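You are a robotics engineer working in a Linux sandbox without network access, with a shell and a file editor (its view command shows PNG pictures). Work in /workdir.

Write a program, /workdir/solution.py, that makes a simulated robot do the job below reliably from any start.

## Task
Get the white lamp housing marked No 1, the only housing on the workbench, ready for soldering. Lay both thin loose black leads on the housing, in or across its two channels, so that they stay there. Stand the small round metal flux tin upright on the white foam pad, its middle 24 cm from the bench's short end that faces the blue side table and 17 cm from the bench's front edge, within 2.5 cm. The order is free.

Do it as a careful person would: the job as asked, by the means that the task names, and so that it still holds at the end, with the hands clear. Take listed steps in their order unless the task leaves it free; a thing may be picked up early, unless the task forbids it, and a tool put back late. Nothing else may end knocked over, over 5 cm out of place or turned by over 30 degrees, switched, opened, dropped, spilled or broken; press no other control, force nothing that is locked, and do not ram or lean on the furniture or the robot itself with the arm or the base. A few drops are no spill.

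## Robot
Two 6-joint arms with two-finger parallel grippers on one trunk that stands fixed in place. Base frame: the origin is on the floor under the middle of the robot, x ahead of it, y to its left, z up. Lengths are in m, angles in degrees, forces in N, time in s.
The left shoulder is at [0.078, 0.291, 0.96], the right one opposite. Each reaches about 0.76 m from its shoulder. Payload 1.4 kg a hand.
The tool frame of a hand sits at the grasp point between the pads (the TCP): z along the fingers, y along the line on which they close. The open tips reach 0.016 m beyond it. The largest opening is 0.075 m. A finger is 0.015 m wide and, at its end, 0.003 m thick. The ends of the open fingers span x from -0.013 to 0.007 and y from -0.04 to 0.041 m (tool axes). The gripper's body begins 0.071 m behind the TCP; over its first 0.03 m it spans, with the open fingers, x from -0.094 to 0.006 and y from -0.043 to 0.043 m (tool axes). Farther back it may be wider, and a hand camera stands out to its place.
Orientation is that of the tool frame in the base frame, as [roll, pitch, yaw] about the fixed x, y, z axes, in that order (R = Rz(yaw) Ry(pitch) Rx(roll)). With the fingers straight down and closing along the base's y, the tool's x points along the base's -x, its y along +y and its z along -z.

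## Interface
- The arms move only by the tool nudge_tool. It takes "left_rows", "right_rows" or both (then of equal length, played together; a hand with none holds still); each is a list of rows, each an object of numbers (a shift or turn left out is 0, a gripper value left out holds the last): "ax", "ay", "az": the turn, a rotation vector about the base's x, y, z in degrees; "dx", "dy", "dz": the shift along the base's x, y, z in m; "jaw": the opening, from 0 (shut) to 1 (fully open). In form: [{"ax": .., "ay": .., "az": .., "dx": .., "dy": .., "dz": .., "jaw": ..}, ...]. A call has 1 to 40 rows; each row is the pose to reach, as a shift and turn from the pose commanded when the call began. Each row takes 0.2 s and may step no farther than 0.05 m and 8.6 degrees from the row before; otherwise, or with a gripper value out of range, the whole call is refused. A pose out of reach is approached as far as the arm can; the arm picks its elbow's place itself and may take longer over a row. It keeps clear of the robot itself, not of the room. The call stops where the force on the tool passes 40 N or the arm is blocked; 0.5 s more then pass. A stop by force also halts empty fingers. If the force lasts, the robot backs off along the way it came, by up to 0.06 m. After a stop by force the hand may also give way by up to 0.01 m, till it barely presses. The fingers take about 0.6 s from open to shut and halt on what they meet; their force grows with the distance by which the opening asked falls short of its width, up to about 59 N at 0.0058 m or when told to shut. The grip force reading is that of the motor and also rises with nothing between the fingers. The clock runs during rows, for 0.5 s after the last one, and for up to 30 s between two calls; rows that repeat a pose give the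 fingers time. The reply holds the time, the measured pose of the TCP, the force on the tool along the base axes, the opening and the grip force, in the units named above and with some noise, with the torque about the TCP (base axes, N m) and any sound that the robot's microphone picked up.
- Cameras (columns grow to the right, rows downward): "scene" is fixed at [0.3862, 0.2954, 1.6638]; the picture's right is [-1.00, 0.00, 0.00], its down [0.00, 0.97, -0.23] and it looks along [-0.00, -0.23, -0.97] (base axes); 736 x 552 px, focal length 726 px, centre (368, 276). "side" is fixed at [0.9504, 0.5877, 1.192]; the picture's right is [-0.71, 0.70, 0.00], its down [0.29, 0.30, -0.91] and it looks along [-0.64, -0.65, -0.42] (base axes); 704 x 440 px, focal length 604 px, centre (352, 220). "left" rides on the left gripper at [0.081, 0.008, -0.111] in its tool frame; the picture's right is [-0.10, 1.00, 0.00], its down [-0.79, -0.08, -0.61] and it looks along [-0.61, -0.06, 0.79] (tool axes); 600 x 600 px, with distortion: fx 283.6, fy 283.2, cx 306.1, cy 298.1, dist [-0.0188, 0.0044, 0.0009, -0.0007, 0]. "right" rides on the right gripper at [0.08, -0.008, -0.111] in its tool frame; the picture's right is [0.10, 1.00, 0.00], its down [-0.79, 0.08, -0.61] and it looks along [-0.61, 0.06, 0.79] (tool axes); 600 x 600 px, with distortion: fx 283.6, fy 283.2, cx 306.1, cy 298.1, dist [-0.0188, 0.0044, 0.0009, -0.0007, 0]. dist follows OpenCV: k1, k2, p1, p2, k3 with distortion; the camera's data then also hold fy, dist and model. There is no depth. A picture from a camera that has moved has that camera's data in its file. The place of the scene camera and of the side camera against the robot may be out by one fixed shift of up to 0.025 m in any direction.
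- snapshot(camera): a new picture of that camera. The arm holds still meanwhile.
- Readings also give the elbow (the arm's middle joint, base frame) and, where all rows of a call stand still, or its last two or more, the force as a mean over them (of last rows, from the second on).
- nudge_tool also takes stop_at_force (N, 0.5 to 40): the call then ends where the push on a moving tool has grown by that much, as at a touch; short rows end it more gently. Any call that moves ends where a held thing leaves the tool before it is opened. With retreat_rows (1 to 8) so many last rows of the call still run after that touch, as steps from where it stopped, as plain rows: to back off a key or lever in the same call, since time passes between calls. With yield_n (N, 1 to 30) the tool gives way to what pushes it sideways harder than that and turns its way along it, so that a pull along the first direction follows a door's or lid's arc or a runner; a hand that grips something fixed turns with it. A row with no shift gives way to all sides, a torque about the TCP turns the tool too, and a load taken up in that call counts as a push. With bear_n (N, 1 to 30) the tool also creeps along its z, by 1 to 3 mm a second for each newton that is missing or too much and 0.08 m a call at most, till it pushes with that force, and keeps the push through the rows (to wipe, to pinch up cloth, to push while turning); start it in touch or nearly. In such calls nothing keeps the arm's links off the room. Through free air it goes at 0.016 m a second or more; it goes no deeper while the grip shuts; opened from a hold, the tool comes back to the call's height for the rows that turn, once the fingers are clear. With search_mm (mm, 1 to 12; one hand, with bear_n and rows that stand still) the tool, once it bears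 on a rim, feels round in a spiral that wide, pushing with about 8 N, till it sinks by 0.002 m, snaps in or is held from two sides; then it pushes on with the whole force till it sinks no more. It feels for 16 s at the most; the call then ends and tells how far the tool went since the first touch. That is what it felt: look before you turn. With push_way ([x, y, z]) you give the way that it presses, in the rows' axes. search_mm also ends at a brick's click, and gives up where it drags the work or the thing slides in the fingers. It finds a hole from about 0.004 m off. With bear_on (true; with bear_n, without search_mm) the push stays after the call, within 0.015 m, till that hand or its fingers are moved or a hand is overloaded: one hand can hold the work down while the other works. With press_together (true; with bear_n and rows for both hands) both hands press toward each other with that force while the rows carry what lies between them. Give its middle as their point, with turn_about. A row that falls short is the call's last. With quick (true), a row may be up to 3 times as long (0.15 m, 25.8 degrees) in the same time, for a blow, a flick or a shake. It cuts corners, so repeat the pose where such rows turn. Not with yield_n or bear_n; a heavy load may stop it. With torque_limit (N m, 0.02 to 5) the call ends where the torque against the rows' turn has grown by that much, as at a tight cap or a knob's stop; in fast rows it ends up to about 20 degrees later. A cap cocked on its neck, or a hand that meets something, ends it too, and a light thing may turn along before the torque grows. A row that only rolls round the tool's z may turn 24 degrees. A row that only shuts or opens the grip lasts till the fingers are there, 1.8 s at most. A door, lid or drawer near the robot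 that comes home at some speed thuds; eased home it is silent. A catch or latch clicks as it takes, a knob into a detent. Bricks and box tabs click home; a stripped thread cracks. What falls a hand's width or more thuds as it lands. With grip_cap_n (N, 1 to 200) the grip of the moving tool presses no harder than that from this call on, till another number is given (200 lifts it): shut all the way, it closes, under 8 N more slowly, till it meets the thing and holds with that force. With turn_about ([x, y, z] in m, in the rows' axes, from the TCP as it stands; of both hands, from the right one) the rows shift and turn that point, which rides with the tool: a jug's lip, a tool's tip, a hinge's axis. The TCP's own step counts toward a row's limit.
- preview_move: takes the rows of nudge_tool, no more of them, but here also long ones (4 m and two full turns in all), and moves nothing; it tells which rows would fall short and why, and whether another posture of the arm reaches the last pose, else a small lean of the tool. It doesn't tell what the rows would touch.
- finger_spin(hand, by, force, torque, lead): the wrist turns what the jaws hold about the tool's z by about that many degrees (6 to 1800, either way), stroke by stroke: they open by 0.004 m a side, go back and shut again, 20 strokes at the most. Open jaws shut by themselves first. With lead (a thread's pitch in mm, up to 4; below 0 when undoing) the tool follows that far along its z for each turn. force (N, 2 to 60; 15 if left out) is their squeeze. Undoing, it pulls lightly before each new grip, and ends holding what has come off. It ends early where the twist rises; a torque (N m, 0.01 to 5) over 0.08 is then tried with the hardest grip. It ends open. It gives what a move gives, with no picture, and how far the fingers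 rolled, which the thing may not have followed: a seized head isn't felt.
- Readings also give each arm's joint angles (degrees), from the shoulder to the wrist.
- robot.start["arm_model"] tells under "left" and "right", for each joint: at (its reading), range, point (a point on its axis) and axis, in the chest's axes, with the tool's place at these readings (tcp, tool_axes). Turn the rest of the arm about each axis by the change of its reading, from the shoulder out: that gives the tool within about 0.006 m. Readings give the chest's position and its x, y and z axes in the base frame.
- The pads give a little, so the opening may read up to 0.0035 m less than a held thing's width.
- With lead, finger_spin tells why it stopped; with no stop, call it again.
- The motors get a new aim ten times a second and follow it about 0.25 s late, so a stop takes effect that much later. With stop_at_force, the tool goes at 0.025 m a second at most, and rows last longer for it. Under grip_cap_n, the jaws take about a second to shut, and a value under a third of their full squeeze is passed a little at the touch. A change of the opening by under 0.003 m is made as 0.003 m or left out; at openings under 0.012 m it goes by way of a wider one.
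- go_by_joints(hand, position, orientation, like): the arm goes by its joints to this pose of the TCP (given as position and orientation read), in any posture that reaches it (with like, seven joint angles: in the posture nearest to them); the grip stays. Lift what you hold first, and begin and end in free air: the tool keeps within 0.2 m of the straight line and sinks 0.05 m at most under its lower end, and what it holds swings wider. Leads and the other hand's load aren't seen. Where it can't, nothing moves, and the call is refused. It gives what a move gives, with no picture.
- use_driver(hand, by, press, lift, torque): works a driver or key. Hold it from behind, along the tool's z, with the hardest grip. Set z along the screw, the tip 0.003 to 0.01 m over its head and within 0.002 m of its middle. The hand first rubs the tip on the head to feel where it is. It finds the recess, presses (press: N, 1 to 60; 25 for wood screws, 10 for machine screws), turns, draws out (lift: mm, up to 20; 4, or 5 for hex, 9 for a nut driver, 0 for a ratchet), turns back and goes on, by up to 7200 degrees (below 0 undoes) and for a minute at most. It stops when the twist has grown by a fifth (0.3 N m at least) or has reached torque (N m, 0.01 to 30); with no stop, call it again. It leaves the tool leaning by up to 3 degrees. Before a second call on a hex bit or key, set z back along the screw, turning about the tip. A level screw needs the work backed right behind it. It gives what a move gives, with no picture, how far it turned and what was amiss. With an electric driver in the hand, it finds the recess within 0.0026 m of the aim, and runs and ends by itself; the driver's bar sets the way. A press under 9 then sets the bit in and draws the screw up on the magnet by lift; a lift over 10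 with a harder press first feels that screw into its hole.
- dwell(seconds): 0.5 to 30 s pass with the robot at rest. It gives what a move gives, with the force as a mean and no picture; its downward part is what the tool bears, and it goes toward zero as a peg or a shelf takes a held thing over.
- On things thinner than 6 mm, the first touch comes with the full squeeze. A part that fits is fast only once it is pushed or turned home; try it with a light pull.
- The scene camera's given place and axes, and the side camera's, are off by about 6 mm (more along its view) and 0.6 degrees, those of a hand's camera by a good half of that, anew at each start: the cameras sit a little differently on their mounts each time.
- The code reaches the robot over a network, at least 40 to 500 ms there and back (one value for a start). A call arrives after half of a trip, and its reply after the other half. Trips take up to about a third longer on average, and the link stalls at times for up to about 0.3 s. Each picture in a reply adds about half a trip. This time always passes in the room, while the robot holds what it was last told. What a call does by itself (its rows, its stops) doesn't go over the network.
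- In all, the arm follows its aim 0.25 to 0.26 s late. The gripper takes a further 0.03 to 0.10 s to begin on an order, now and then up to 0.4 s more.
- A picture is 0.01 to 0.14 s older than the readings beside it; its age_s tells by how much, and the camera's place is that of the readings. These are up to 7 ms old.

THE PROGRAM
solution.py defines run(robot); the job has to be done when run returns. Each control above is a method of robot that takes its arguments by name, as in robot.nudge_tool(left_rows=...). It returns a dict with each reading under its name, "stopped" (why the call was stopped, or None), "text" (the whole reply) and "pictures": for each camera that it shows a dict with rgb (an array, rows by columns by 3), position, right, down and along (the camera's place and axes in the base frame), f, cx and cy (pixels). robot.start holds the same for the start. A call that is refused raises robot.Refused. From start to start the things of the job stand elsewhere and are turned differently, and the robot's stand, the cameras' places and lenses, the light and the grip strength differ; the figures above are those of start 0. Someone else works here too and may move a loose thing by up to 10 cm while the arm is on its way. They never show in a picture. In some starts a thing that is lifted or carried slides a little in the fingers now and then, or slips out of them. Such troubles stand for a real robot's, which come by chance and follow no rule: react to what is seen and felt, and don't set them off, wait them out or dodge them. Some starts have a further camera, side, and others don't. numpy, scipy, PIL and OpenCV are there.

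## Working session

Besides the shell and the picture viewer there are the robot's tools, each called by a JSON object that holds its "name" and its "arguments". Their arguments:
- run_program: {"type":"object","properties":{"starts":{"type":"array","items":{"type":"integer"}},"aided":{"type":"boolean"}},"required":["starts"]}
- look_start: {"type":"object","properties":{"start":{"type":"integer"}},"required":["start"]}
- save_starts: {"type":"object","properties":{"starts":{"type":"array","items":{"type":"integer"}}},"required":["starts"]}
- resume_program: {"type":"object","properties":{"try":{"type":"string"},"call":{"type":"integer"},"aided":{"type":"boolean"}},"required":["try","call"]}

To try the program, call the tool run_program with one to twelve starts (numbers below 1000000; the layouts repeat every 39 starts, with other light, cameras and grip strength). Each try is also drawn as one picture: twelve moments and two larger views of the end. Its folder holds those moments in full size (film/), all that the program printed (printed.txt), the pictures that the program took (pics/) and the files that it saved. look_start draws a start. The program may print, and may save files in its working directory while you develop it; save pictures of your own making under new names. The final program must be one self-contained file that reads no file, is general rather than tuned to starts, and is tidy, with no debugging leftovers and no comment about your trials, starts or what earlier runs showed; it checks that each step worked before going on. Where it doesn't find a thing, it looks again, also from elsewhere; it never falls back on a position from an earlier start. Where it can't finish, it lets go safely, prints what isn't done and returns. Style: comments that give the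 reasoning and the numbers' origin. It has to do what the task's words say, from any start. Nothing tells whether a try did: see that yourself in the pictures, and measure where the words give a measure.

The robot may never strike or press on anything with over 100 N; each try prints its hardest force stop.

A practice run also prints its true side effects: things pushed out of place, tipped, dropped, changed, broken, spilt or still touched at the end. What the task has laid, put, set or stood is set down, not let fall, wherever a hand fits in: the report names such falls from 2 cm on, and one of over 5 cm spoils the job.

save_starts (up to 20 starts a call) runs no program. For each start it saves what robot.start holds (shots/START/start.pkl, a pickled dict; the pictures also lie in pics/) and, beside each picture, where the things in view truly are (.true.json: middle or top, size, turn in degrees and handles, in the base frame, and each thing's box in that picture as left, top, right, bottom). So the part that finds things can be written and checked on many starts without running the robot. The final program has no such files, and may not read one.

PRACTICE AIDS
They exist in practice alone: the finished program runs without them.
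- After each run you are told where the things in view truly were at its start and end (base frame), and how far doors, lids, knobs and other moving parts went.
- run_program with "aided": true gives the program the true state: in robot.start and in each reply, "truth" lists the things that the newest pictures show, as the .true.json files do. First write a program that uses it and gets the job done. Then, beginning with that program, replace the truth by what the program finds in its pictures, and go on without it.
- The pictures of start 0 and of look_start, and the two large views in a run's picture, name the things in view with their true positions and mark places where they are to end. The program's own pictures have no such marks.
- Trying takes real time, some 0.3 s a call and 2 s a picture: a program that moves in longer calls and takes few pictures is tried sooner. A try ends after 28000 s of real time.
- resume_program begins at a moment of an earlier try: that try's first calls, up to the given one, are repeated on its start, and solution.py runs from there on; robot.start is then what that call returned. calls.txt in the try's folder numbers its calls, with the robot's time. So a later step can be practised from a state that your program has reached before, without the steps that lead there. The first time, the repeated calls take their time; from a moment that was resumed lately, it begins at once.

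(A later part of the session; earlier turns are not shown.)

```bash
cd /workdir; cat src/c_leads.py src/d_tin.py
```

```text
LEAD_LENGTH = 0.14


def find_cable(view, area=WORK_AREA):
    """Points of the iron's yellow cable."""
    chart = Chart(view, LEAD_Z, area, 0.002)
    tone = chart.tone(chart.rgb)
    yellow = (tone[..., 1] - tone[..., 2] > 0.55) & (tone[..., 0] - tone[..., 1] < 0.3) & (tone[..., 1] > -0.7)
    broad = cv2.dilate(cv2.erode(np.uint8(yellow), chart.disc(0.008)), chart.disc(0.014))
    return at_height(chart.xy[yellow & chart.seen & (broad == 0)], LEAD_Z)


def trace(chart, ridge, middle, yaw, bend):
    """Follow a dark line from a rough arc to both of its ends; gives its points, or None."""
    run, aside = np.arange(-0.13, 0.131, 0.002), np.arange(-0.04, 0.0401, 0.001)
    arc = middle + run[:, None] * heading(yaw)[:2] + (bend * run ** 2 / 2)[:, None] * heading(yaw + 90)[:2]
    grid = arc[:, None] + aside[:, None] * heading(yaw + 90)[:2]
    gain = chart.at(ridge, grid) - 0.3
    centre = len(run) // 2
    halves = []
    for part in (gain[centre:], gain[centre::-1]):
        total, choices = np.zeros(len(aside)), []
        for row in part[::-1]:
            options = np.stack([np.zeros_like(total), np.roll(total, 1) - 0.25, total, np.roll(total, -1) - 0.25])
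            choices.append(options.argmax(0))
            total = row + options.max(0)
        halves.append((total, choices[::-1]))
    first = np.argmax(halves[0][0] + halves[1][0] - 100 * (np.abs(aside) > 0.005))
    cells = []
    for sign, (_, choices) in zip((1, -1), halves):
        column = first
        for k, choice in enumerate(choices):
            cells.append((centre + sign * k, column))
            if choice[column] == 0:
                break
            column = (column + choice[column] - 2) % len(aside)
    rows, columns = np.array(sorted(set(cells))).T
    if len(rows) < 10:
        return None
    offset = np.polyval(np.polyfit(run[rows], aside[columns], 4), run[rows])
    return arc[rows] + offset[:, None] * heading(yaw + 90)[:2]


def dark_lines(chart, darkness=0.55):
    """How much each place looks like a thin black line on a lighter ground, from 0 to 1."""
    green = cv2.GaussianBlur(chart.tone(chart.matt)[..., 1], (0, 0), 0.7)
    ground = cv2.morphologyEx(green, cv2.MORPH_CLOSE, chart.disc(0.007))
    ridge = np.clip((ground - green - 0.15) / 0.45, 0, 1) * np.clip((-darkness - green) / 0.3, 0, 1)
    return ridge * (ground > -1.15) * ndimage.binary_erosion(chart.seen, iterations=3)


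def new_lines(chart, before):
    """How much each place looks like a thin line that an earlier chart doesn't have, from 0 to 1."""
    darker = cv2.GaussianBlur((before.tone(before.matt) - chart.tone(chart.matt))[..., 1], (0, 0), 0.7).clip(0)
    return np.clip((darker - cv2.morphologyEx(darker, cv2.MORPH_OPEN, chart.disc(0.007)) - 0.1) / 0.3, 0, 1)


def find_leads(chart, ridge, faint, yaws=range(0, 180, 5), cover=0.8):
    """Centre lines of the leads, the clearest first: spotted on the map ridge, traced on the map faint."""
    D.ridge = chart, ridge.copy()  #D
    ridge, run, leads = ridge.copy(), np.linspace(-0.05, 0.05, 26), []
    for _ in range(4):
        broad, seeds = cv2.dilate(ridge, chart.disc(0.002)), chart.xy[::2, ::2][ridge[::2, ::2] > 0.5]
        if not len(seeds):
            break
        best = (0.0,)
        for yaw, bend in itertools.product(yaws, (-6, -3, 0, 3, 6)):
            shape = run[:, None] * heading(yaw)[:2] + (bend * run ** 2 / 2)[:, None] * heading(yaw + 90)[:2]
            share = chart.at(broad, seeds[:, None] + shape).mean(1)
            best = max(best, (share.max(), share.argmax(), yaw, bend))
        D('  lead candidate', best[0], seeds[best[1]])  #D
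        line = trace(chart, faint, seeds[best[1]], *best[2:]) if best[0] > cover else None
        if line is None:
            break
        D('    strength', 'length', np.linalg.norm(line[-1] - line[0]))  #D
        if 0.075 < np.linalg.norm(line[-1] - line[0]) < 0.19:
            leads.append(at_height(line, chart.z))
        near = np.zeros(ridge.shape, np.uint8)
        cv2.polylines(near, [np.int32((line - chart.low)[:, ::-1] / chart.pitch)], False, 1, 9)
        ridge[near > 0] = ridge[near > 0].clip(max=0.4)
    return leads


def track_lead(view, line, about, aside, lengthwise):
    """How far a lead lies from its expected line, judged mostly near its point about; None if it isn't there."""
    weight = 0.3 + np.exp(-(np.linalg.norm(line - about, axis=1) / 0.03) ** 2)
    line = raised(view, line, about[2])
    chart = Chart(view, about[2], [about - 0.16, about + 0.16])
    ridge, seen = dark_lines(chart, 0.4), ndimage.binary_erosion(chart.seen, iterations=5)
    along, across = heading(bearing(line[-1] - line[0]) + np.array([0.0, 90.0]))
    a, b, twist = options(np.linspace(-lengthwise, lengthwise, 13), np.linspace(-aside, aside, 61), range(-10, 11, 2))
    shifts = a[:, None] * along + b[:, None] * across
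    lines = about + shifts[:, None] + (line - about) @ turn(UP, twist).transpose(0, 2, 1)
    match = chart.at(np.where(seen, cv2.GaussianBlur(ridge, (0, 0), 1.5), 0.4), lines) @ weight / weight.sum()
    best = (match - 50 * (shifts ** 2).sum(1)).argmax()
    visible = weight * chart.at(seen, lines[best][None])[0] / weight.sum()
    found = chart.at(cv2.dilate(ridge, chart.disc(0.005)), lines[best][None])[0]
    D('  track', a[best], b[best], twist[best], 'seen', visible.sum(), 'cover', found @ visible / (visible.sum() + 1e-9))  #D
    D.line = lines[best]  #D
    return shifts[best] if visible.sum() > 0.25 and found @ visible > 0.55 * visible.sum() else None


def held_end(view, tip, toward):
    """The end of a held lead on the side of the hand's camera; None unless it stands out against the pad."""
    chart = Chart(view, tip[2], [tip - 0.16, tip + 0.16])
    ridge, run = dark_lines(chart, 0.4), np.linspace(0.008, 0.03, 12)[:, None]
    yaws = bearing(toward) + np.arange(-35, 36, 2.5)
    yaw = yaws[chart.at(ridge, tip + run * heading(yaws)[:, None]).mean(1).argmax()]
    line = trace(chart, ridge, (tip + 0.02 * heading(yaw))[:2], yaw, 0)
    if line is None:
        return None
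    beyond = line[-1] + np.linspace(0.004, 0.012, 5)[:, None] * heading(bearing(line[-1] - line[-8]))[:2]
    clear = chart.at(chart.seen * (chart.tone(chart.matt)[..., 1] > -0.5), beyond[None])
    D.line = at_height(line, tip[2])  #D
    return at_height(line[-1], tip[2]) if clear.min() > 0.9 else None


def within(pose, half, points, margin=0.0):
    """Which points lie over a rectangle with these half sides."""
    local = (points[..., :2] - pose[:2]) @ turn(UP, pose[3])[:2, :2]
    return (np.abs(local) < half + margin).all(-1)


def raised(view, points, height):
    """Where the rays from the camera through the points pass the level height."""
    rays = points - view.position
    return view.position + rays * ((height - view.position[2]) / rays[..., 2])[..., None]


PLATE = np.array([0.087, 0.0605])
PLATE_Z = 0.772
STAND_RODS = [
    (0.004, [(0.051, -0.038, 0.83), (-0.003, -0.038, 0.83), (-0.012, -0.004, 0.83), (-0.014, 0.03, 0.83), (0.05, 0.05, 0.815)]),
    (0.006, [(0.011, 0.051, 0.772), (0.063, 0.052, 0.845), (0.085, 0.051, 0.772), (0.045, 0.051, 0.80)]),
    (0.006, [(0.008, -0.041, 0.772), (0.053, -0.041, 0.855), (0.085, -0.041, 0.772), (0.045, -0.041, 0.80)]),
    (0.024, [(0.031, -0.066, 0.862), (0.098, -0.050, 0.82)]),
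    (0.013, [(0.013, -0.068, 0.86), (-0.009, -0.074, 0.863), (-0.097, -0.105, 0.876), (-0.125, -0.112, 0.879)]),
    (0.004, [(-0.125, -0.112, 0.875), (-0.097, -0.113, 0.80), (-0.087, -0.11, 0.77)])]
TIN_RADIUS, TIN_HEIGHT, FLUX_DEPTH = 0.031, 0.023, 0.011


def find_stand(view, bench):
    """The soldering stand's pose, from its dark, warm-coloured plate and the iron's cream handle."""
    chart = Chart(view, PLATE_Z, pitch=0.002)
    tone = chart.tone(cv2.GaussianBlur(view.rgb, (0, 0), 1.0))
    warm = tone[..., 0] - tone[..., 2]
    dark = np.float32((warm > 0.0) & (tone[..., 1] < -0.8) | (tone[..., 1] < -1.4)) * (1 - view.hidden)
    cream = np.float32((warm > 0.1) & (warm < 0.55) & (tone[..., 1] > -0.6))
    corners = np.array([[1, 1], [1, -1], [-1, -1], [-1, 1], [1, 1]])
    parts = [(1.0, dark, at_height(polyline(corners * (PLATE - 0.005), 0.01), PLATE_Z)),
             (-1.0, dark, at_height(polyline(corners * (PLATE + 0.006), 0.01), PLATE_Z)),
             (0.4, dark, polyline(STAND_RODS[3][1])),
             (0.4, cream, polyline([(-0.04, -0.085, 0.868), (-0.09, -0.102, 0.875)]))]
    mass = cv2.blur(lookup(dark, view.project(at_height(chart.xy, PLATE_Z))), (50, 50))
    mass *= on_bench(bench, chart.xy, 0.08) * cv2.dilate(np.float32(chart.tone(chart.matt)[..., 1] > -0.3), chart.disc(0.08))

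    def score(rows):
        poses = np.c_[rows[:, :2], 0 * rows[:, 2], rows[:, 2], 0 * rows[:, :2]]
        return sum(weight * lookup(image, view.project(placed(points, poses))).mean(1) for weight, image, points in parts)

    middle = chart.xy.reshape(-1, 2)[mass.argmax()]
    pose, value = max((climb(score, np.r_[middle, yaw], [0.025, 0.025, 25], size=150) for yaw in range(0, 360, 60)),
                      key=lambda found: found[1])
    D('  stand', pose, value)  #D
    return np.r_[pose[:2], 0, pose[2], 0, 0] if value > 1.0 else None


def on_bench(bench, points, margin):
    corner, inward, along = bench
    return ((points[..., :2] - corner) @ inward > margin) & ((points[..., :2] - corner) @ along > margin)


def seen_from(view, pose):
    """The camera's place in the tin's own axes."""
    return Rotation.from_euler("xy", pose[4:], degrees=True).inv().apply(view.position - pose[:3])


def fit_tin(view, guess, spread, wary=False):
    """Pose of the tin's rim near a guess, from the bright rim, the flux's edge and the foot."""
    radial, eye = heading(np.arange(0, 360, 6.0)), seen_from(view, guess)

    def flanks(radius, depth, width):
        """Points on a circle of the tin, and beside it as the camera sees it: inside and outside."""
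        circle = radius * radial - depth * UP
        normal = np.cross(np.cross(UP, radial), eye - circle)
        normal *= width / np.linalg.norm(normal, axis=1, keepdims=True)
        return circle, circle - normal, circle + normal

    toward = eye / max(eye[2], 0.001)
    near = radial @ toward > 0.15 * np.linalg.norm(toward[:2]) + 0.05
    lip = flanks(TIN_RADIUS, 0.001, 0.0023)
    flux = flanks(TIN_RADIUS - 0.0033, FLUX_DEPTH, 0.0015)
    open_to_view = np.linalg.norm((flux[1] - flux[1][:, 2:] * toward)[:, :2], axis=1) < TIN_RADIUS - 0.003
    foot = flanks(TIN_RADIUS - 0.002, TIN_HEIGHT, 0.0015)
    groups = [*lip, flux[1][open_to_view], flux[2][open_to_view], foot[1][near], foot[2][near]]
    points, cuts = np.vstack(groups), np.cumsum([len(group) for group in groups])[:-1]
    shade = view.shade()

    def score(poses):
        values = lookup(shade, view.project(placed(points, poses)))
        top, inner, outer, paste, wall, side, ground = np.split(values, cuts, axis=1)
        terms = [np.maximum(top - inner, 0), np.abs(top - outer), paste - wall, 0.6 * np.abs(side - ground)]
        change = poses - guess
        unlikely = ((np.hypot(change[:, 4], change[:, 5]) - 5).clip(0) / 5) ** 2 + (change[:, 2] / 0.02) ** 2
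        rough = np.hstack([np.abs(np.diff(ring, axis=1)) for ring in (top, inner, wall)])
        return np.tanh(3 * np.hstack(terms)).mean(1) - wary * np.tanh(3 * rough).mean(1) - 0.04 * unlikely

    return climb(score, guess, spread, rounds=18)


def find_tin(view, area, rim_height, least=1.2):
    """The rim's middle: a pale, yellowish disc inside a darker ring that fits the tin's outline."""
    chart = Chart(view, PAD_Z + TIN_HEIGHT, area, 0.002)
    tone = chart.tone(cv2.GaussianBlur(chart.matt, (0, 0), 0.7))
    yellow, light = tone[..., 1] - tone[..., 2], tone[..., 1]
    flux = np.clip((yellow + 0.03) / 0.15, 0, 1) * (yellow < 0.6) * (tone[..., 0] - light < 0.13) * (light > -1.05)
    flux = cv2.blur(np.float32(flux * chart.seen), (15, 15))
    pale, dark = cv2.blur(light, (4, 4)), cv2.erode(light, chart.disc(0.004))
    ring = [np.clip(chart.at(pale, chart.xy + 0.018 * way) - chart.at(dark, chart.xy + 0.031 * way), -0.1, 0.3) / 0.3
            for way in heading(np.arange(0, 360, 22.5))[:, :2]]
    promise = np.mean(ring, axis=0) * np.sqrt(np.maximum(flux, 0))
    found = []
    for _ in range(5):
        middle = chart.xy.reshape(-1, 2)[promise.argmax()]
        if promise.max() > 0.2:
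            pose, value = fit_tin(view, np.r_[middle, rim_height(middle), 0, 0, 0], [0.004, 0.004, 0, 0, 0, 0])
            found.append((value + promise.max(), pose[:3]))
            D('  tin candidate', pose[:2], value, promise.max()) if value + promise.max() > 1.1 else 0  #D
        promise[np.linalg.norm(chart.xy - middle, axis=-1) < 0.03] = 0
    value, rim = max(found, key=lambda f: f[0], default=(0, None))
    return rim if value > least else None


def sight_tin(view, rim):
    """The tin's pose as a hand's camera sees it near the surveyed place, and how well it fits."""
    places = [rim, find_tin(view, [rim[:2] - 0.09, rim[:2] + 0.09], lambda xy: rim[2], 0.0)]
    found = []
    for place, tilt in itertools.product(places, [np.zeros(3), *(15 * heading(np.arange(0, 360, 60.0)))]):
        if place is not None:
            found.append(fit_tin(view, np.r_[place + 0.005 * UP * tilt.any(), 0, tilt[:2]], [0.008] * 3 + [0, 3, 3], True))
    return fit_tin(view, max(found, key=lambda fit: fit[1])[0], [0.003] * 3 + [0, 2, 2])
```

```bash
cd /workdir; cat src/e_arm.py src/f_plan.py
```

```text
TIP = np.array([0.006, 0.0, 0.016])
CAMERA = np.array([0.081, 0.0, -0.111])
FULL_OPENING = 0.075
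HELD = (0.0007, 0.0075)
FINGER_Z = np.array([-0.06, -0.04, -0.016, 0.0, 0.014, 0.016])
FINGER_THICK = np.array([0.030, 0.0205, 0.0099, 0.0058, 0.0036, 0.003])
FINGER_BACK = np.array([-0.094, -0.07, -0.042, -0.024, -0.008, -0.007])
FINGER_RELIEF = np.array([0.009, 0.0066, 0.0033, 0.0015, 0.0006, 0.0005])
HAND_BOXES = [((-0.098, -0.045, -0.085), (0.006, 0.045, -0.058)), ((-0.098, -0.03, -0.19), (-0.014, 0.03, -0.085)),
              ((-0.014, -0.012, -0.116), (0.07, 0.012, -0.106)), ((0.067, -0.022, -0.126), (0.096, 0.022, -0.096))]
JOINT_LAG = np.array([0.22, 0.85, 0.5, 0.35, 0.25, 0.27])
ELBOW, WRIST = 2, 3


class Setback(Exception):
    """A step didn't go as planned; the hand withdraws and the bench is surveyed afresh."""


def attitude(yaw, lean):
    """Fingers down, their ends swung by lean toward the heading yaw, closing level across it."""
    return turn(UP, yaw) @ turn([0, 1, 0], -np.asarray(lean, float)) @ np.diag([-1.0, 1.0, -1.0])


def rotvec(matrices):
    return Rotation.from_matrix(matrices).as_rotvec()


def box(low, high, step):
    sides = [np.linspace(a, b, int((b - a) / step) + 2) for a, b in zip(low, high)]
    points = np.stack(np.meshgrid(*sides), -1).reshape(-1, 3)
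    return points[((points == low) | (points == high)).any(1)]


def finger_points(opening):
    """Surface points of one finger in the tool frame; the other is its mirror image in y."""
    points = []
    for z in np.linspace(0.016, -0.06, 13):
        thick, back = np.interp(z, FINGER_Z, FINGER_THICK), np.interp(z, FINGER_Z, FINGER_BACK)
        points.append(polyline([(TIP[0], opening / 2, z), (TIP[0], opening / 2 + thick, z),
                                (back, opening / 2 + thick, z), (back, opening / 2, z)], 0.009))
    return np.unique(np.vstack(points), axis=0)


def hand_points(opening):
    """Surface points of the whole hand, from the fingertip."""
    finger = finger_points(opening)
    return np.vstack([finger, finger * [1, -1, 1]] + [box(*corners, 0.016) for corners in HAND_BOXES]) - TIP


def descent(J, error):
    """Damped least-squares joint steps in degrees; each row of J is one joint's effect."""
    return np.degrees(np.linalg.solve(J @ J.transpose(0, 2, 1) + 2e-5 * np.eye(6), J @ error[..., None]))[..., 0]


class Chain:
    """Kinematics of one arm up to the fingertip, for many postures at a time."""

    def __init__(self, start, name):
        model, chest, axes = start["arm_model"][name], np.array(start["chest position"]), np.array(start["chest axes"])
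        self.used = np.diff(model["range"])[:, 0] > 0
        self.zero, self.range = np.array(model["at"])[self.used], np.array(model["range"])[self.used]
        self.points = chest + np.array(model["point"])[self.used] @ axes
        self.axes = np.array(model["axis"])[self.used] @ axes
        self.axes /= np.linalg.norm(self.axes, axis=1, keepdims=True)
        self.R = Rotation.from_matrix((np.array(model["tool_axes"]) @ axes).T).as_matrix()
        self.tip = chest + np.array(model["tcp"]) @ axes + self.R @ TIP

    def forward(self, q, joints=False):
        R, shift, points, axes = np.tile(np.eye(3), (len(q), 1, 1)), np.zeros((len(q), 3)), [], []
        for point, axis, angle in zip(self.points, self.axes, (q - self.zero).T):
            points.append(R @ point + shift)
            axes.append(R @ axis)
            R = R @ turn(axis, angle)
            shift = points[-1] - R @ point
        pose = R @ self.tip + shift, R @ self.R
        return pose + (np.stack(points, 1), np.stack(axes, 1)) if joints else pose

    def limits(self, q, spare):
        low, high = self.range[:, 0] + spare + 0 * q, self.range[:, 1] - spare + 0 * q
        if spare:
            low[:, ELBOW] = 24 + 3 * spare
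            high[:, WRIST] = np.minimum(high[:, WRIST], 78 - spare + 0.4 * (q[:, ELBOW] - 40).clip(0))
        return low, high

    def solve(self, tips, Rs, seed=None, spare=3.0):
        """Joint angles for the poses, kept spare degrees inside their ranges, and which poses they reach."""
        tips, Rs = np.reshape(tips, (-1, 3)), np.reshape(Rs, (-1, 3, 3))
        q = np.zeros((len(tips), 6)) + (self.zero * [0, 1, 1, 1, 1, 0] if seed is None else seed)
        q = np.clip(q, *self.limits(q, spare))
        for _ in range(30):
            tip, R, points, axes = self.forward(q, True)
            error = np.hstack([tips - tip, 0.06 * rotvec(Rs @ R.transpose(0, 2, 1))])
            J = np.concatenate([np.cross(axes, tip[:, None] - points), 0.06 * axes], 2)
            step = descent(J, error)
            low, high = self.limits(q, spare)
            held = (q <= low) & (step < 0) | (q >= high) & (step > 0)
            if held.any():
                step = descent(J * ~held[..., None], error)
            largest = np.abs(step).max(1, keepdims=True)
            q = np.clip(q + step * 25 / np.maximum(largest, 25), low, high)
            if largest.max() < 0.005:
                break
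        return q, np.linalg.norm(error, axis=1) < 0.0005

    def line(self, q, tip, R=None, pace=0.02):
        """Postures that take the fingertip from the posture q straight to a pose."""
        (tip0,), (R0,) = self.forward(q[None])
        swing = np.zeros(3) if R is None else rotvec(R @ R0.T)
        count = int(max(np.linalg.norm(tip - tip0) / pace, np.linalg.norm(swing) / 0.1)) + 1
        share = np.linspace(0, 1, count + 1)[1:, None]
        return self.solve(tip0 + share * (tip - tip0), Rotation.from_rotvec(share * swing).as_matrix() @ R0, q)[0]

    def sweep(self, q, goal, pace):
        """Postures evenly between two others; unlike a straight line, they keep within the joints' ranges."""
        tips, Rs = self.forward(np.linspace(q, goal, 9))
        length = np.linalg.norm(np.diff(tips, axis=0), axis=1).sum()
        swing = np.linalg.norm(rotvec(Rs[1:] @ Rs[:-1].transpose(0, 2, 1)), axis=1).sum()
        return np.linspace(q, goal, int(max(length / pace, swing / 0.11)) + 2)[1:]


class Hand:
    def __init__(self, robot, name):
        self.robot, self.name, self.chain = robot, name, Chain(robot.start, name)
        self.mount, self.bias = np.zeros(3), np.zeros(3)
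        self.load = self.grasp = None
        self.tried = []
        self.note(robot.start)
        self.aim = self.q
        side = np.sign(self.chain.points[0, 1])
        self.rest = self.chain.solve(self.chain.points[0] + [0.16, 0.24 * side, 0.08], attitude(52.0 * side, 0.0))[0][0]

    def note(self, reply):
        self.R = Rotation.from_euler("xyz", reply[self.name + "_orientation"], degrees=True).as_matrix()
        self.tip = reply[self.name + "_position"] + self.R @ TIP - self.bias
        self.opening = reply[self.name + "_opening"]
        self.q = self.chain.solve(self.tip, self.R, np.array(reply[self.name + "_joint angles"])[self.chain.used], 0)[0][0]

    def correct(self, bias):
        """Take an offset out of all positions that the arm reads."""
        self.bias, self.tip = self.bias + bias, self.tip - bias
        self.chain.points, self.chain.tip = self.chain.points - bias, self.chain.tip - bias

    def parked(self):
        return np.abs(self.q - self.rest).max() < 6

    def send(self, aims, jaw=None):
        """Play joint aims as rows."""
        aims = np.vstack([self.chain.sweep(a, b, 0.045) for a, b in zip(np.vstack([self.aim, aims]), aims)])
        for first in range(0, len(aims), 40):
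            part = aims[first:first + 40]
            tips, Rs = self.chain.forward(np.vstack([self.aim, part]))
            tcp = tips - Rs @ TIP
            moves = np.hstack([tcp[1:] - tcp[0], np.degrees(rotvec(Rs[1:] @ Rs[0].T))])
            rows = [dict(zip(("dx", "dy", "dz", "ax", "ay", "az"), move)) for move in moves.tolist()]
            if jaw is not None:
                rows = [dict(row, jaw=jaw / FULL_OPENING) for row in rows]
            self.aim, before = part[-1], self.aim
            try:
                self.play(rows)
            except self.robot.Refused as why:
                self.aim = before
                raise Setback(f"a move was refused: {why}")

    def play(self, rows):
        reply = self.robot.nudge_tool(**{self.name + "_rows": rows})
        self.note(reply)
        D.moved(self, self.chain.forward(self.aim[None])[0][0], reply)  #D
        if reply["stopped"]:
            self.aim = self.q
        if self.load is not None and self.opening < HELD[0]:
            self.load = None
            raise Setback("the thing slipped from the fingers")
        if reply["stopped"]:
            raise Setback(reply["stopped"])

    def follow(self, path, jaw=None):
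        """Move through free air along postures."""
        aims, lead = [], self.aim - self.q
        for step, q in zip(np.diff(np.vstack([self.q, path]), axis=0), path):
            lead = np.where(np.abs(step) > 0.04, JOINT_LAG * np.sign(step), lead)
            aims.append(q + lead)
        self.send(np.array(aims), jaw)
        self.aim = self.aim + 0.5 * (self.q - path[-1]).clip(-2, 2)
        D('       miss', ((self.tip - self.chain.forward(path[-1:])[0][0]) * 1000).round(), 'elbow', round(self.q[2]), round(self.q[3]))  #D
        if np.linalg.norm(self.tip - self.chain.forward(path[-1:])[0][0]) > 0.035:
            raise Setback("the hand didn't get where it was sent")

    def move(self, tip, R=None, jaw=None, pace=0.02):
        self.follow(self.chain.line(self.q, tip, R, pace), jaw)

    def grip(self, opening):
        self.play([{"jaw": opening / FULL_OPENING}])

    def touch_down(self, floor):
        """Sink in 5 mm steps till two of them together gain under 3.5 mm; False if floor comes first."""
        q, tip, R, heights = self.q, self.tip, self.R, []
        while self.tip[2] > floor and tip[2] > floor - 0.02:
            tip = tip - 0.005 * UP
            goal = self.chain.solve(tip, R, q)[0][0]
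            self.send((goal + JOINT_LAG * np.sign(goal - q))[None])
            q = goal
            heights.append(self.tip[2])
            if len(heights) > 2 and heights[-3] - heights[-1] < 0.0035:
                return True
        return False

    def ease(self):
        """Take the push off what the hand touches."""
        self.send(self.q[None])

    def view(self):
        view = View(self.robot.snapshot(camera=self.name)["pictures"][self.name], -self.R @ self.mount - self.bias, 3.0)
        finger = finger_points(self.opening)
        for points in (finger, finger * [1, -1, 1], box(*HAND_BOXES[0], 0.02) * [1, 1.3, 1], box(*HAND_BOXES[1], 0.02)):
            view.hidden = np.maximum(view.hidden, view.outline(self.tip + (points - TIP) @ self.R.T))
        return view

    def calibrate(self, shots):
        """Find how far the camera sits from its stated place, by the outline of the open fingers."""
        z, half, edge, inward = np.linspace(0.014, -0.035, 12), FULL_OPENING / 2, [], []
        for side in (-1, 1):
            edge += [np.c_[0 * z + TIP[0], side * (half + np.interp(z, FINGER_Z, FINGER_THICK)), z],
                     np.c_[np.interp(z, FINGER_Z, FINGER_BACK), side * (half + np.interp(z, FINGER_Z, FINGER_RELIEF)), z],
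                     [(TIP[0], side * (half + 0.0017), 0.0167)] * 3]
            inward += [[(0, -side, 0)] * len(z), [(0, side, 0)] * len(z), [(-0.7, 0, -0.7)] * 3]
        edge, inward = np.vstack(edge) - TIP, 0.0007 * np.vstack(inward)
        shots = [(view, np.log(cv2.GaussianBlur(view.rgb, (0, 0), 1.0) + 10), tip, R) for view, tip, R in shots]

        def score(shifts):
            total = 0
            for view, colour, tip, R in shots:
                a, b = (lookup(colour, view.project(tip + (edge + way * inward + shifts[:, None]) @ R.T)) for way in (1, -1))
                total = total + np.tanh(2 * np.abs(a - b).mean(-1)).mean(1)
            return total

        self.mount = climb(score, np.zeros(3), [0.0035] * 3)[0]


class Obstacles:
    """What stands on the bench, as balls; shift is how far from them a hand's camera has found the things."""

    def __init__(self, parts):
        self.tree = cKDTree(np.vstack([np.zeros((1, 3))] + [points for _, points in parts]))
        self.radii = np.concatenate([[0.0]] + [np.full(len(points), radius) for radius, points in parts] + [[0.0]])
        self.shift = np.zeros(3)

    def gap(self, points, tips, Rs):
        """For each pose, how near the points that ride with the hand come to anything (up to 4 cm)."""
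        world = tips[:, None] + points @ Rs.transpose(0, 2, 1) - self.shift
        distance, nearest = self.tree.query(world, distance_upper_bound=0.06)
        lever = np.linalg.norm(points, axis=1)
        room = np.minimum(distance - self.radii[nearest], np.where(lever > 0.1, world[..., 2] - PAD_Z, np.inf))
        return (room - 0.05 * lever).min(1).clip(max=0.04)

    def lane(self, load, tips, Rs, shoulder):
        """The path, bent toward the shoulder till the load passes over the least that is tall."""
        tall = cKDTree((self.tree.data + self.shift)[self.tree.data[:, 2] > PLATE_Z + 0.02, :2])
        aside = heading(bearing(tips[-1] - tips[0]) + 90)
        aside *= np.sign(aside @ (shoulder - tips[0]))

        def cost(path):
            distance = tall.query((path + Rs @ load.mean(0))[:, :2])[0]
            return ((TIN_RADIUS + 0.012 - distance).clip(0) ** 2).mean() + 0.003 * ((path - tips) ** 2).mean()

        share = np.linspace(0, 1, len(tips))[:, None]
        return min((tips + np.interp(share, [0, peak, 1], [0, width, 0]) * aside
                    for peak, width in options(np.arange(0.15, 0.6, 0.05), np.arange(0, 0.091, 0.005)).T), key=cost)


def options(*ranges):
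    return np.array(list(itertools.product(*ranges)), float).T


def pose_cost(hand, tips, Rs, points, obstacles, cost):
    """Add to cost what tight room is worth; poses out of reach, also from 4 cm higher, cost infinitely much."""
    q, able = hand.chain.solve(tips, Rs, spare=6)
    cost = np.where(able, cost + ((58 - q[:, ELBOW]).clip(0) / 15) ** 2, np.inf)
    for tip, R in hand.tried:
        cost += 2 * np.exp(-((tips - tip) ** 2).sum(1) / 0.02 ** 2 - ((Rs - R) ** 2).sum((1, 2)) / 0.5 ** 2)
    if able.any():
        gap = obstacles.gap(points, tips[able], Rs[able])
        above = hand.chain.solve(tips[able] + 0.04 * UP, Rs[able], q[able])[1]
        cost[able] += np.where(above & (gap > 0.0), 10 * (1 - gap / 0.015).clip(0) ** 2, np.inf)
    return cost


def held_lead(R, end):
    """A pinched lead in the tool's axes: from its end on the camera's side through the tip and on along the jaws."""
    onward = -heading(bearing(R[:, 0])) * max(LEAD_LENGTH - np.linalg.norm(end), 0.0)
    return (polyline([end, np.zeros(3), onward]) + 0.002 * UP) @ R


def lead_grasps(hand, line, housing, obstacles):
    """Ways to pinch a lead, the best first: cost, tip, attitude, opening, and the end on the camera's side."""
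    shift, sense, skew, lean = options(range(-24, 25, 6), (0, 180), range(-60, 61, 15), range(10, 46, 7))
    index = np.int32(len(line) // 2 + shift).clip(4, len(line) - 5)
    tips = line[index] - (LEAD_Z - PAD_Z) * UP
    yaws = bearing(line[index + 4] - line[index - 4]) + sense + skew
    Rs, openings = attitude(yaws, lean), 0.026 + 0.0003 * np.abs(skew)
    ends = -heading(yaws) * (LEAD_LENGTH / 2 + np.where(sense, -0.002, 0.002) * shift)[:, None]
    sight = obstacles.gap(np.linspace(0.25, 1, 8)[:, None] * (CAMERA - TIP), tips + 0.02 * UP, Rs)
    cost = (shift / 12) ** 2 + (skew / 25) ** 2 + ((lean - 17) / 20) ** 2 + 4 * (1 - sight / 0.02).clip(0, 1)
    on_top = tips[:, 2] > HOUSING_Z - 0.01
    swept = tips[:, None] + np.linspace(-1, 1, 15)[:, None] * (openings[:, None, None] / 2 + 0.005) * Rs[:, None, :, 1]
    solid = housing_pattern(*np.moveaxis((swept - housing[:3]) @ turn(UP, housing[3]), -1, 0)[:2]) == 0
    cost = np.where(on_top & solid.any(1) & ~solid.all(1), np.inf, cost)
    judged = tips + 0.018 * UP * (on_top & within(housing, FLANGE, tips))[:, None]
    for opening in np.unique(openings):
        some = openings == opening
        cost[some] = pose_cost(hand, judged[some], Rs[some], hand_points(opening), obstacles, cost[some])
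    return [(cost[k], tips[k], Rs[k], openings[k], ends[k]) for k in np.argsort(cost)[:40] if np.isfinite(cost[k])]


def way_out(hand, line, tip, R, cable, obstacles):
    """The level shift that draws a lead, pinched at tip, clear of the cable; zero if they don't cross."""
    distance = cKDTree(np.vstack([np.zeros((1, 3)), cable])[:, :2]).query(line[:, :2])[0]
    crossing, pinched = distance.argmin(), np.linalg.norm(line - tip, axis=1).argmin()
    if distance.min() > 0.005 or line[crossing, 2] > PLATE_Z + 0.02:
        return np.zeros(3)
    beyond = np.linalg.norm(line[0 if crossing < pinched else -1] - line[crossing])
    veer = np.arange(-45.0, 46.0, 15.0)
    ways = (beyond + 0.025) * heading(bearing(tip - line[crossing]) + veer)
    points = np.vstack([hand_points(0.004), hand.load])
    cost = pose_cost(hand, tip + ways + 0.018 * UP, np.tile(R, (len(veer), 1, 1)), points, obstacles, (veer / 30) ** 2)
    D('  way out', ways[cost.argmin()], cost)  #D
    return ways[cost.argmin()] * np.isfinite(cost.min())


def lead_place(hand, R, load, housing, laid, obstacles):
    """The best way to lay the held lead across both channels: cost, tip and attitude."""
    slot, sense, slant = options(np.arange(-0.04, 0.041, 0.01), (0, 180), range(-40, 41, 10))
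    flat = load @ R.T
    turns = turn(UP, housing[3] + 90 + sense + slant - bearing(flat[-1] - flat[0]))
    lines = flat @ turns.transpose(0, 2, 1)
    tips = at_height(housing[:2] + slot[:, None] * heading(housing[3])[:2] - lines.mean(1)[:, :2], HOUSING_Z)
    cost = (slant / 20) ** 2 + ((np.abs(slot) - 0.02) / 0.015) ** 2
    if laid:
        apart = cKDTree(np.vstack(laid)[:, :2]).query((tips[:, None] + lines)[..., :2])[0].min(1)
        cost += 10 * (1 - apart / 0.022).clip(0) ** 2
    else:
        cost += 0.3 * (slot * (heading(housing[3]) @ (hand.chain.points[0] - housing[:3])) > 0)
    cost = pose_cost(hand, tips + 0.018 * UP, turns @ R, hand_points(0.016), obstacles, cost)
    best = cost.argmin()
    return cost[best], tips[best], turns[best] @ R


def lead_plan(hands, line, seen):
    """The pinch that is best for both picking and laying: cost, hand, line and the grasp's figures; or None."""
    obstacles, best = seen.obstacles(line), (np.inf,)
    for hand, extra in zip(hands, (0.0, 2.0)):
        for cost, tip, R, opening, end in lead_grasps(hand, line, seen.housing, obstacles) if extra < best[0] else []:
            if cost + extra >= best[0] - 0.3:
                break
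            cost += extra + min(10, lead_place(hand, R, held_lead(R, end), seen.housing, seen.laid, obstacles)[0])
            if cost < best[0]:
                best = cost, hand, line, tip, R, opening, end
    return best if np.isfinite(best[0]) else None


PINCH_DEPTH, PINCH_OPENING = 0.010, 0.021


def tin_points(rim):
    ring = (TIN_RADIUS + 0.001) * heading(np.arange(0, 360, 12.0))
    return rim + np.vstack([ring, ring - TIN_HEIGHT * UP, 0.5 * ring - TIN_HEIGHT * UP])


def wall_point(rim, R, side):
    """Where the fingertips pinch the wall: on the line of closing, down by the flux."""
    return rim + side * (TIN_RADIUS - 0.002) * R[..., 1] - PINCH_DEPTH * UP


def tin_plan(hand, rim, spots, obstacles):
    """The best way to pinch the tin and stand it on the first of the spots that allows it.

    Gives the cost, the side of the wall, the attitude, the spot and the attitude there.
    """
    side, yaw, lean = options((1, -1), range(-180, 180, 6), range(10, 50, 3))
    Rs, points = attitude(yaw, lean), hand_points(PINCH_OPENING)
    cost = pose_cost(hand, wall_point(rim, Rs, side[:, None]), Rs, points, obstacles, ((lean - 20) / 25) ** 2)
    if np.isinf(cost.min()):
        return (np.inf,)
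    grasp, swing = options(np.argsort(cost)[:min(60, np.isfinite(cost).sum())], range(-90, 91, 15))
    grasp = np.int32(grasp)
    turned = turn(UP, swing) @ Rs[grasp]
    for spot in spots:
        total = pose_cost(hand, wall_point(spot, turned, side[grasp, None]), turned, points, obstacles,
                          cost[grasp] + (swing / 90) ** 2)
        best = total.argmin()
        if total[best] < cost.min() + 4:
            return total[best], side[grasp[best]], Rs[grasp[best]], spot, turned[best]
    return (np.inf,)


def refuge(hand, spots, obstacles):
    """Tip and attitude that set the hand's load down on the first of the spots with room for it, or None."""
    index, swing = options(range(len(spots)), range(-120, 121, 30))
    Rs = turn(UP, swing) @ hand.grasp
    loads = hand.load @ Rs.transpose(0, 2, 1)
    tips = at_height(spots[np.int32(index)] - loads.mean(1), PAD_Z - loads[..., 2].min(1))
    points = np.vstack([hand_points(PINCH_OPENING), hand.load])
    cost = pose_cost(hand, tips + 0.01 * UP, Rs, points, obstacles, 0.1 * index + (swing / 90) ** 2)
    return (tips[cost.argmin()], Rs[cost.argmin()]) if np.isfinite(cost.min()) else None
```

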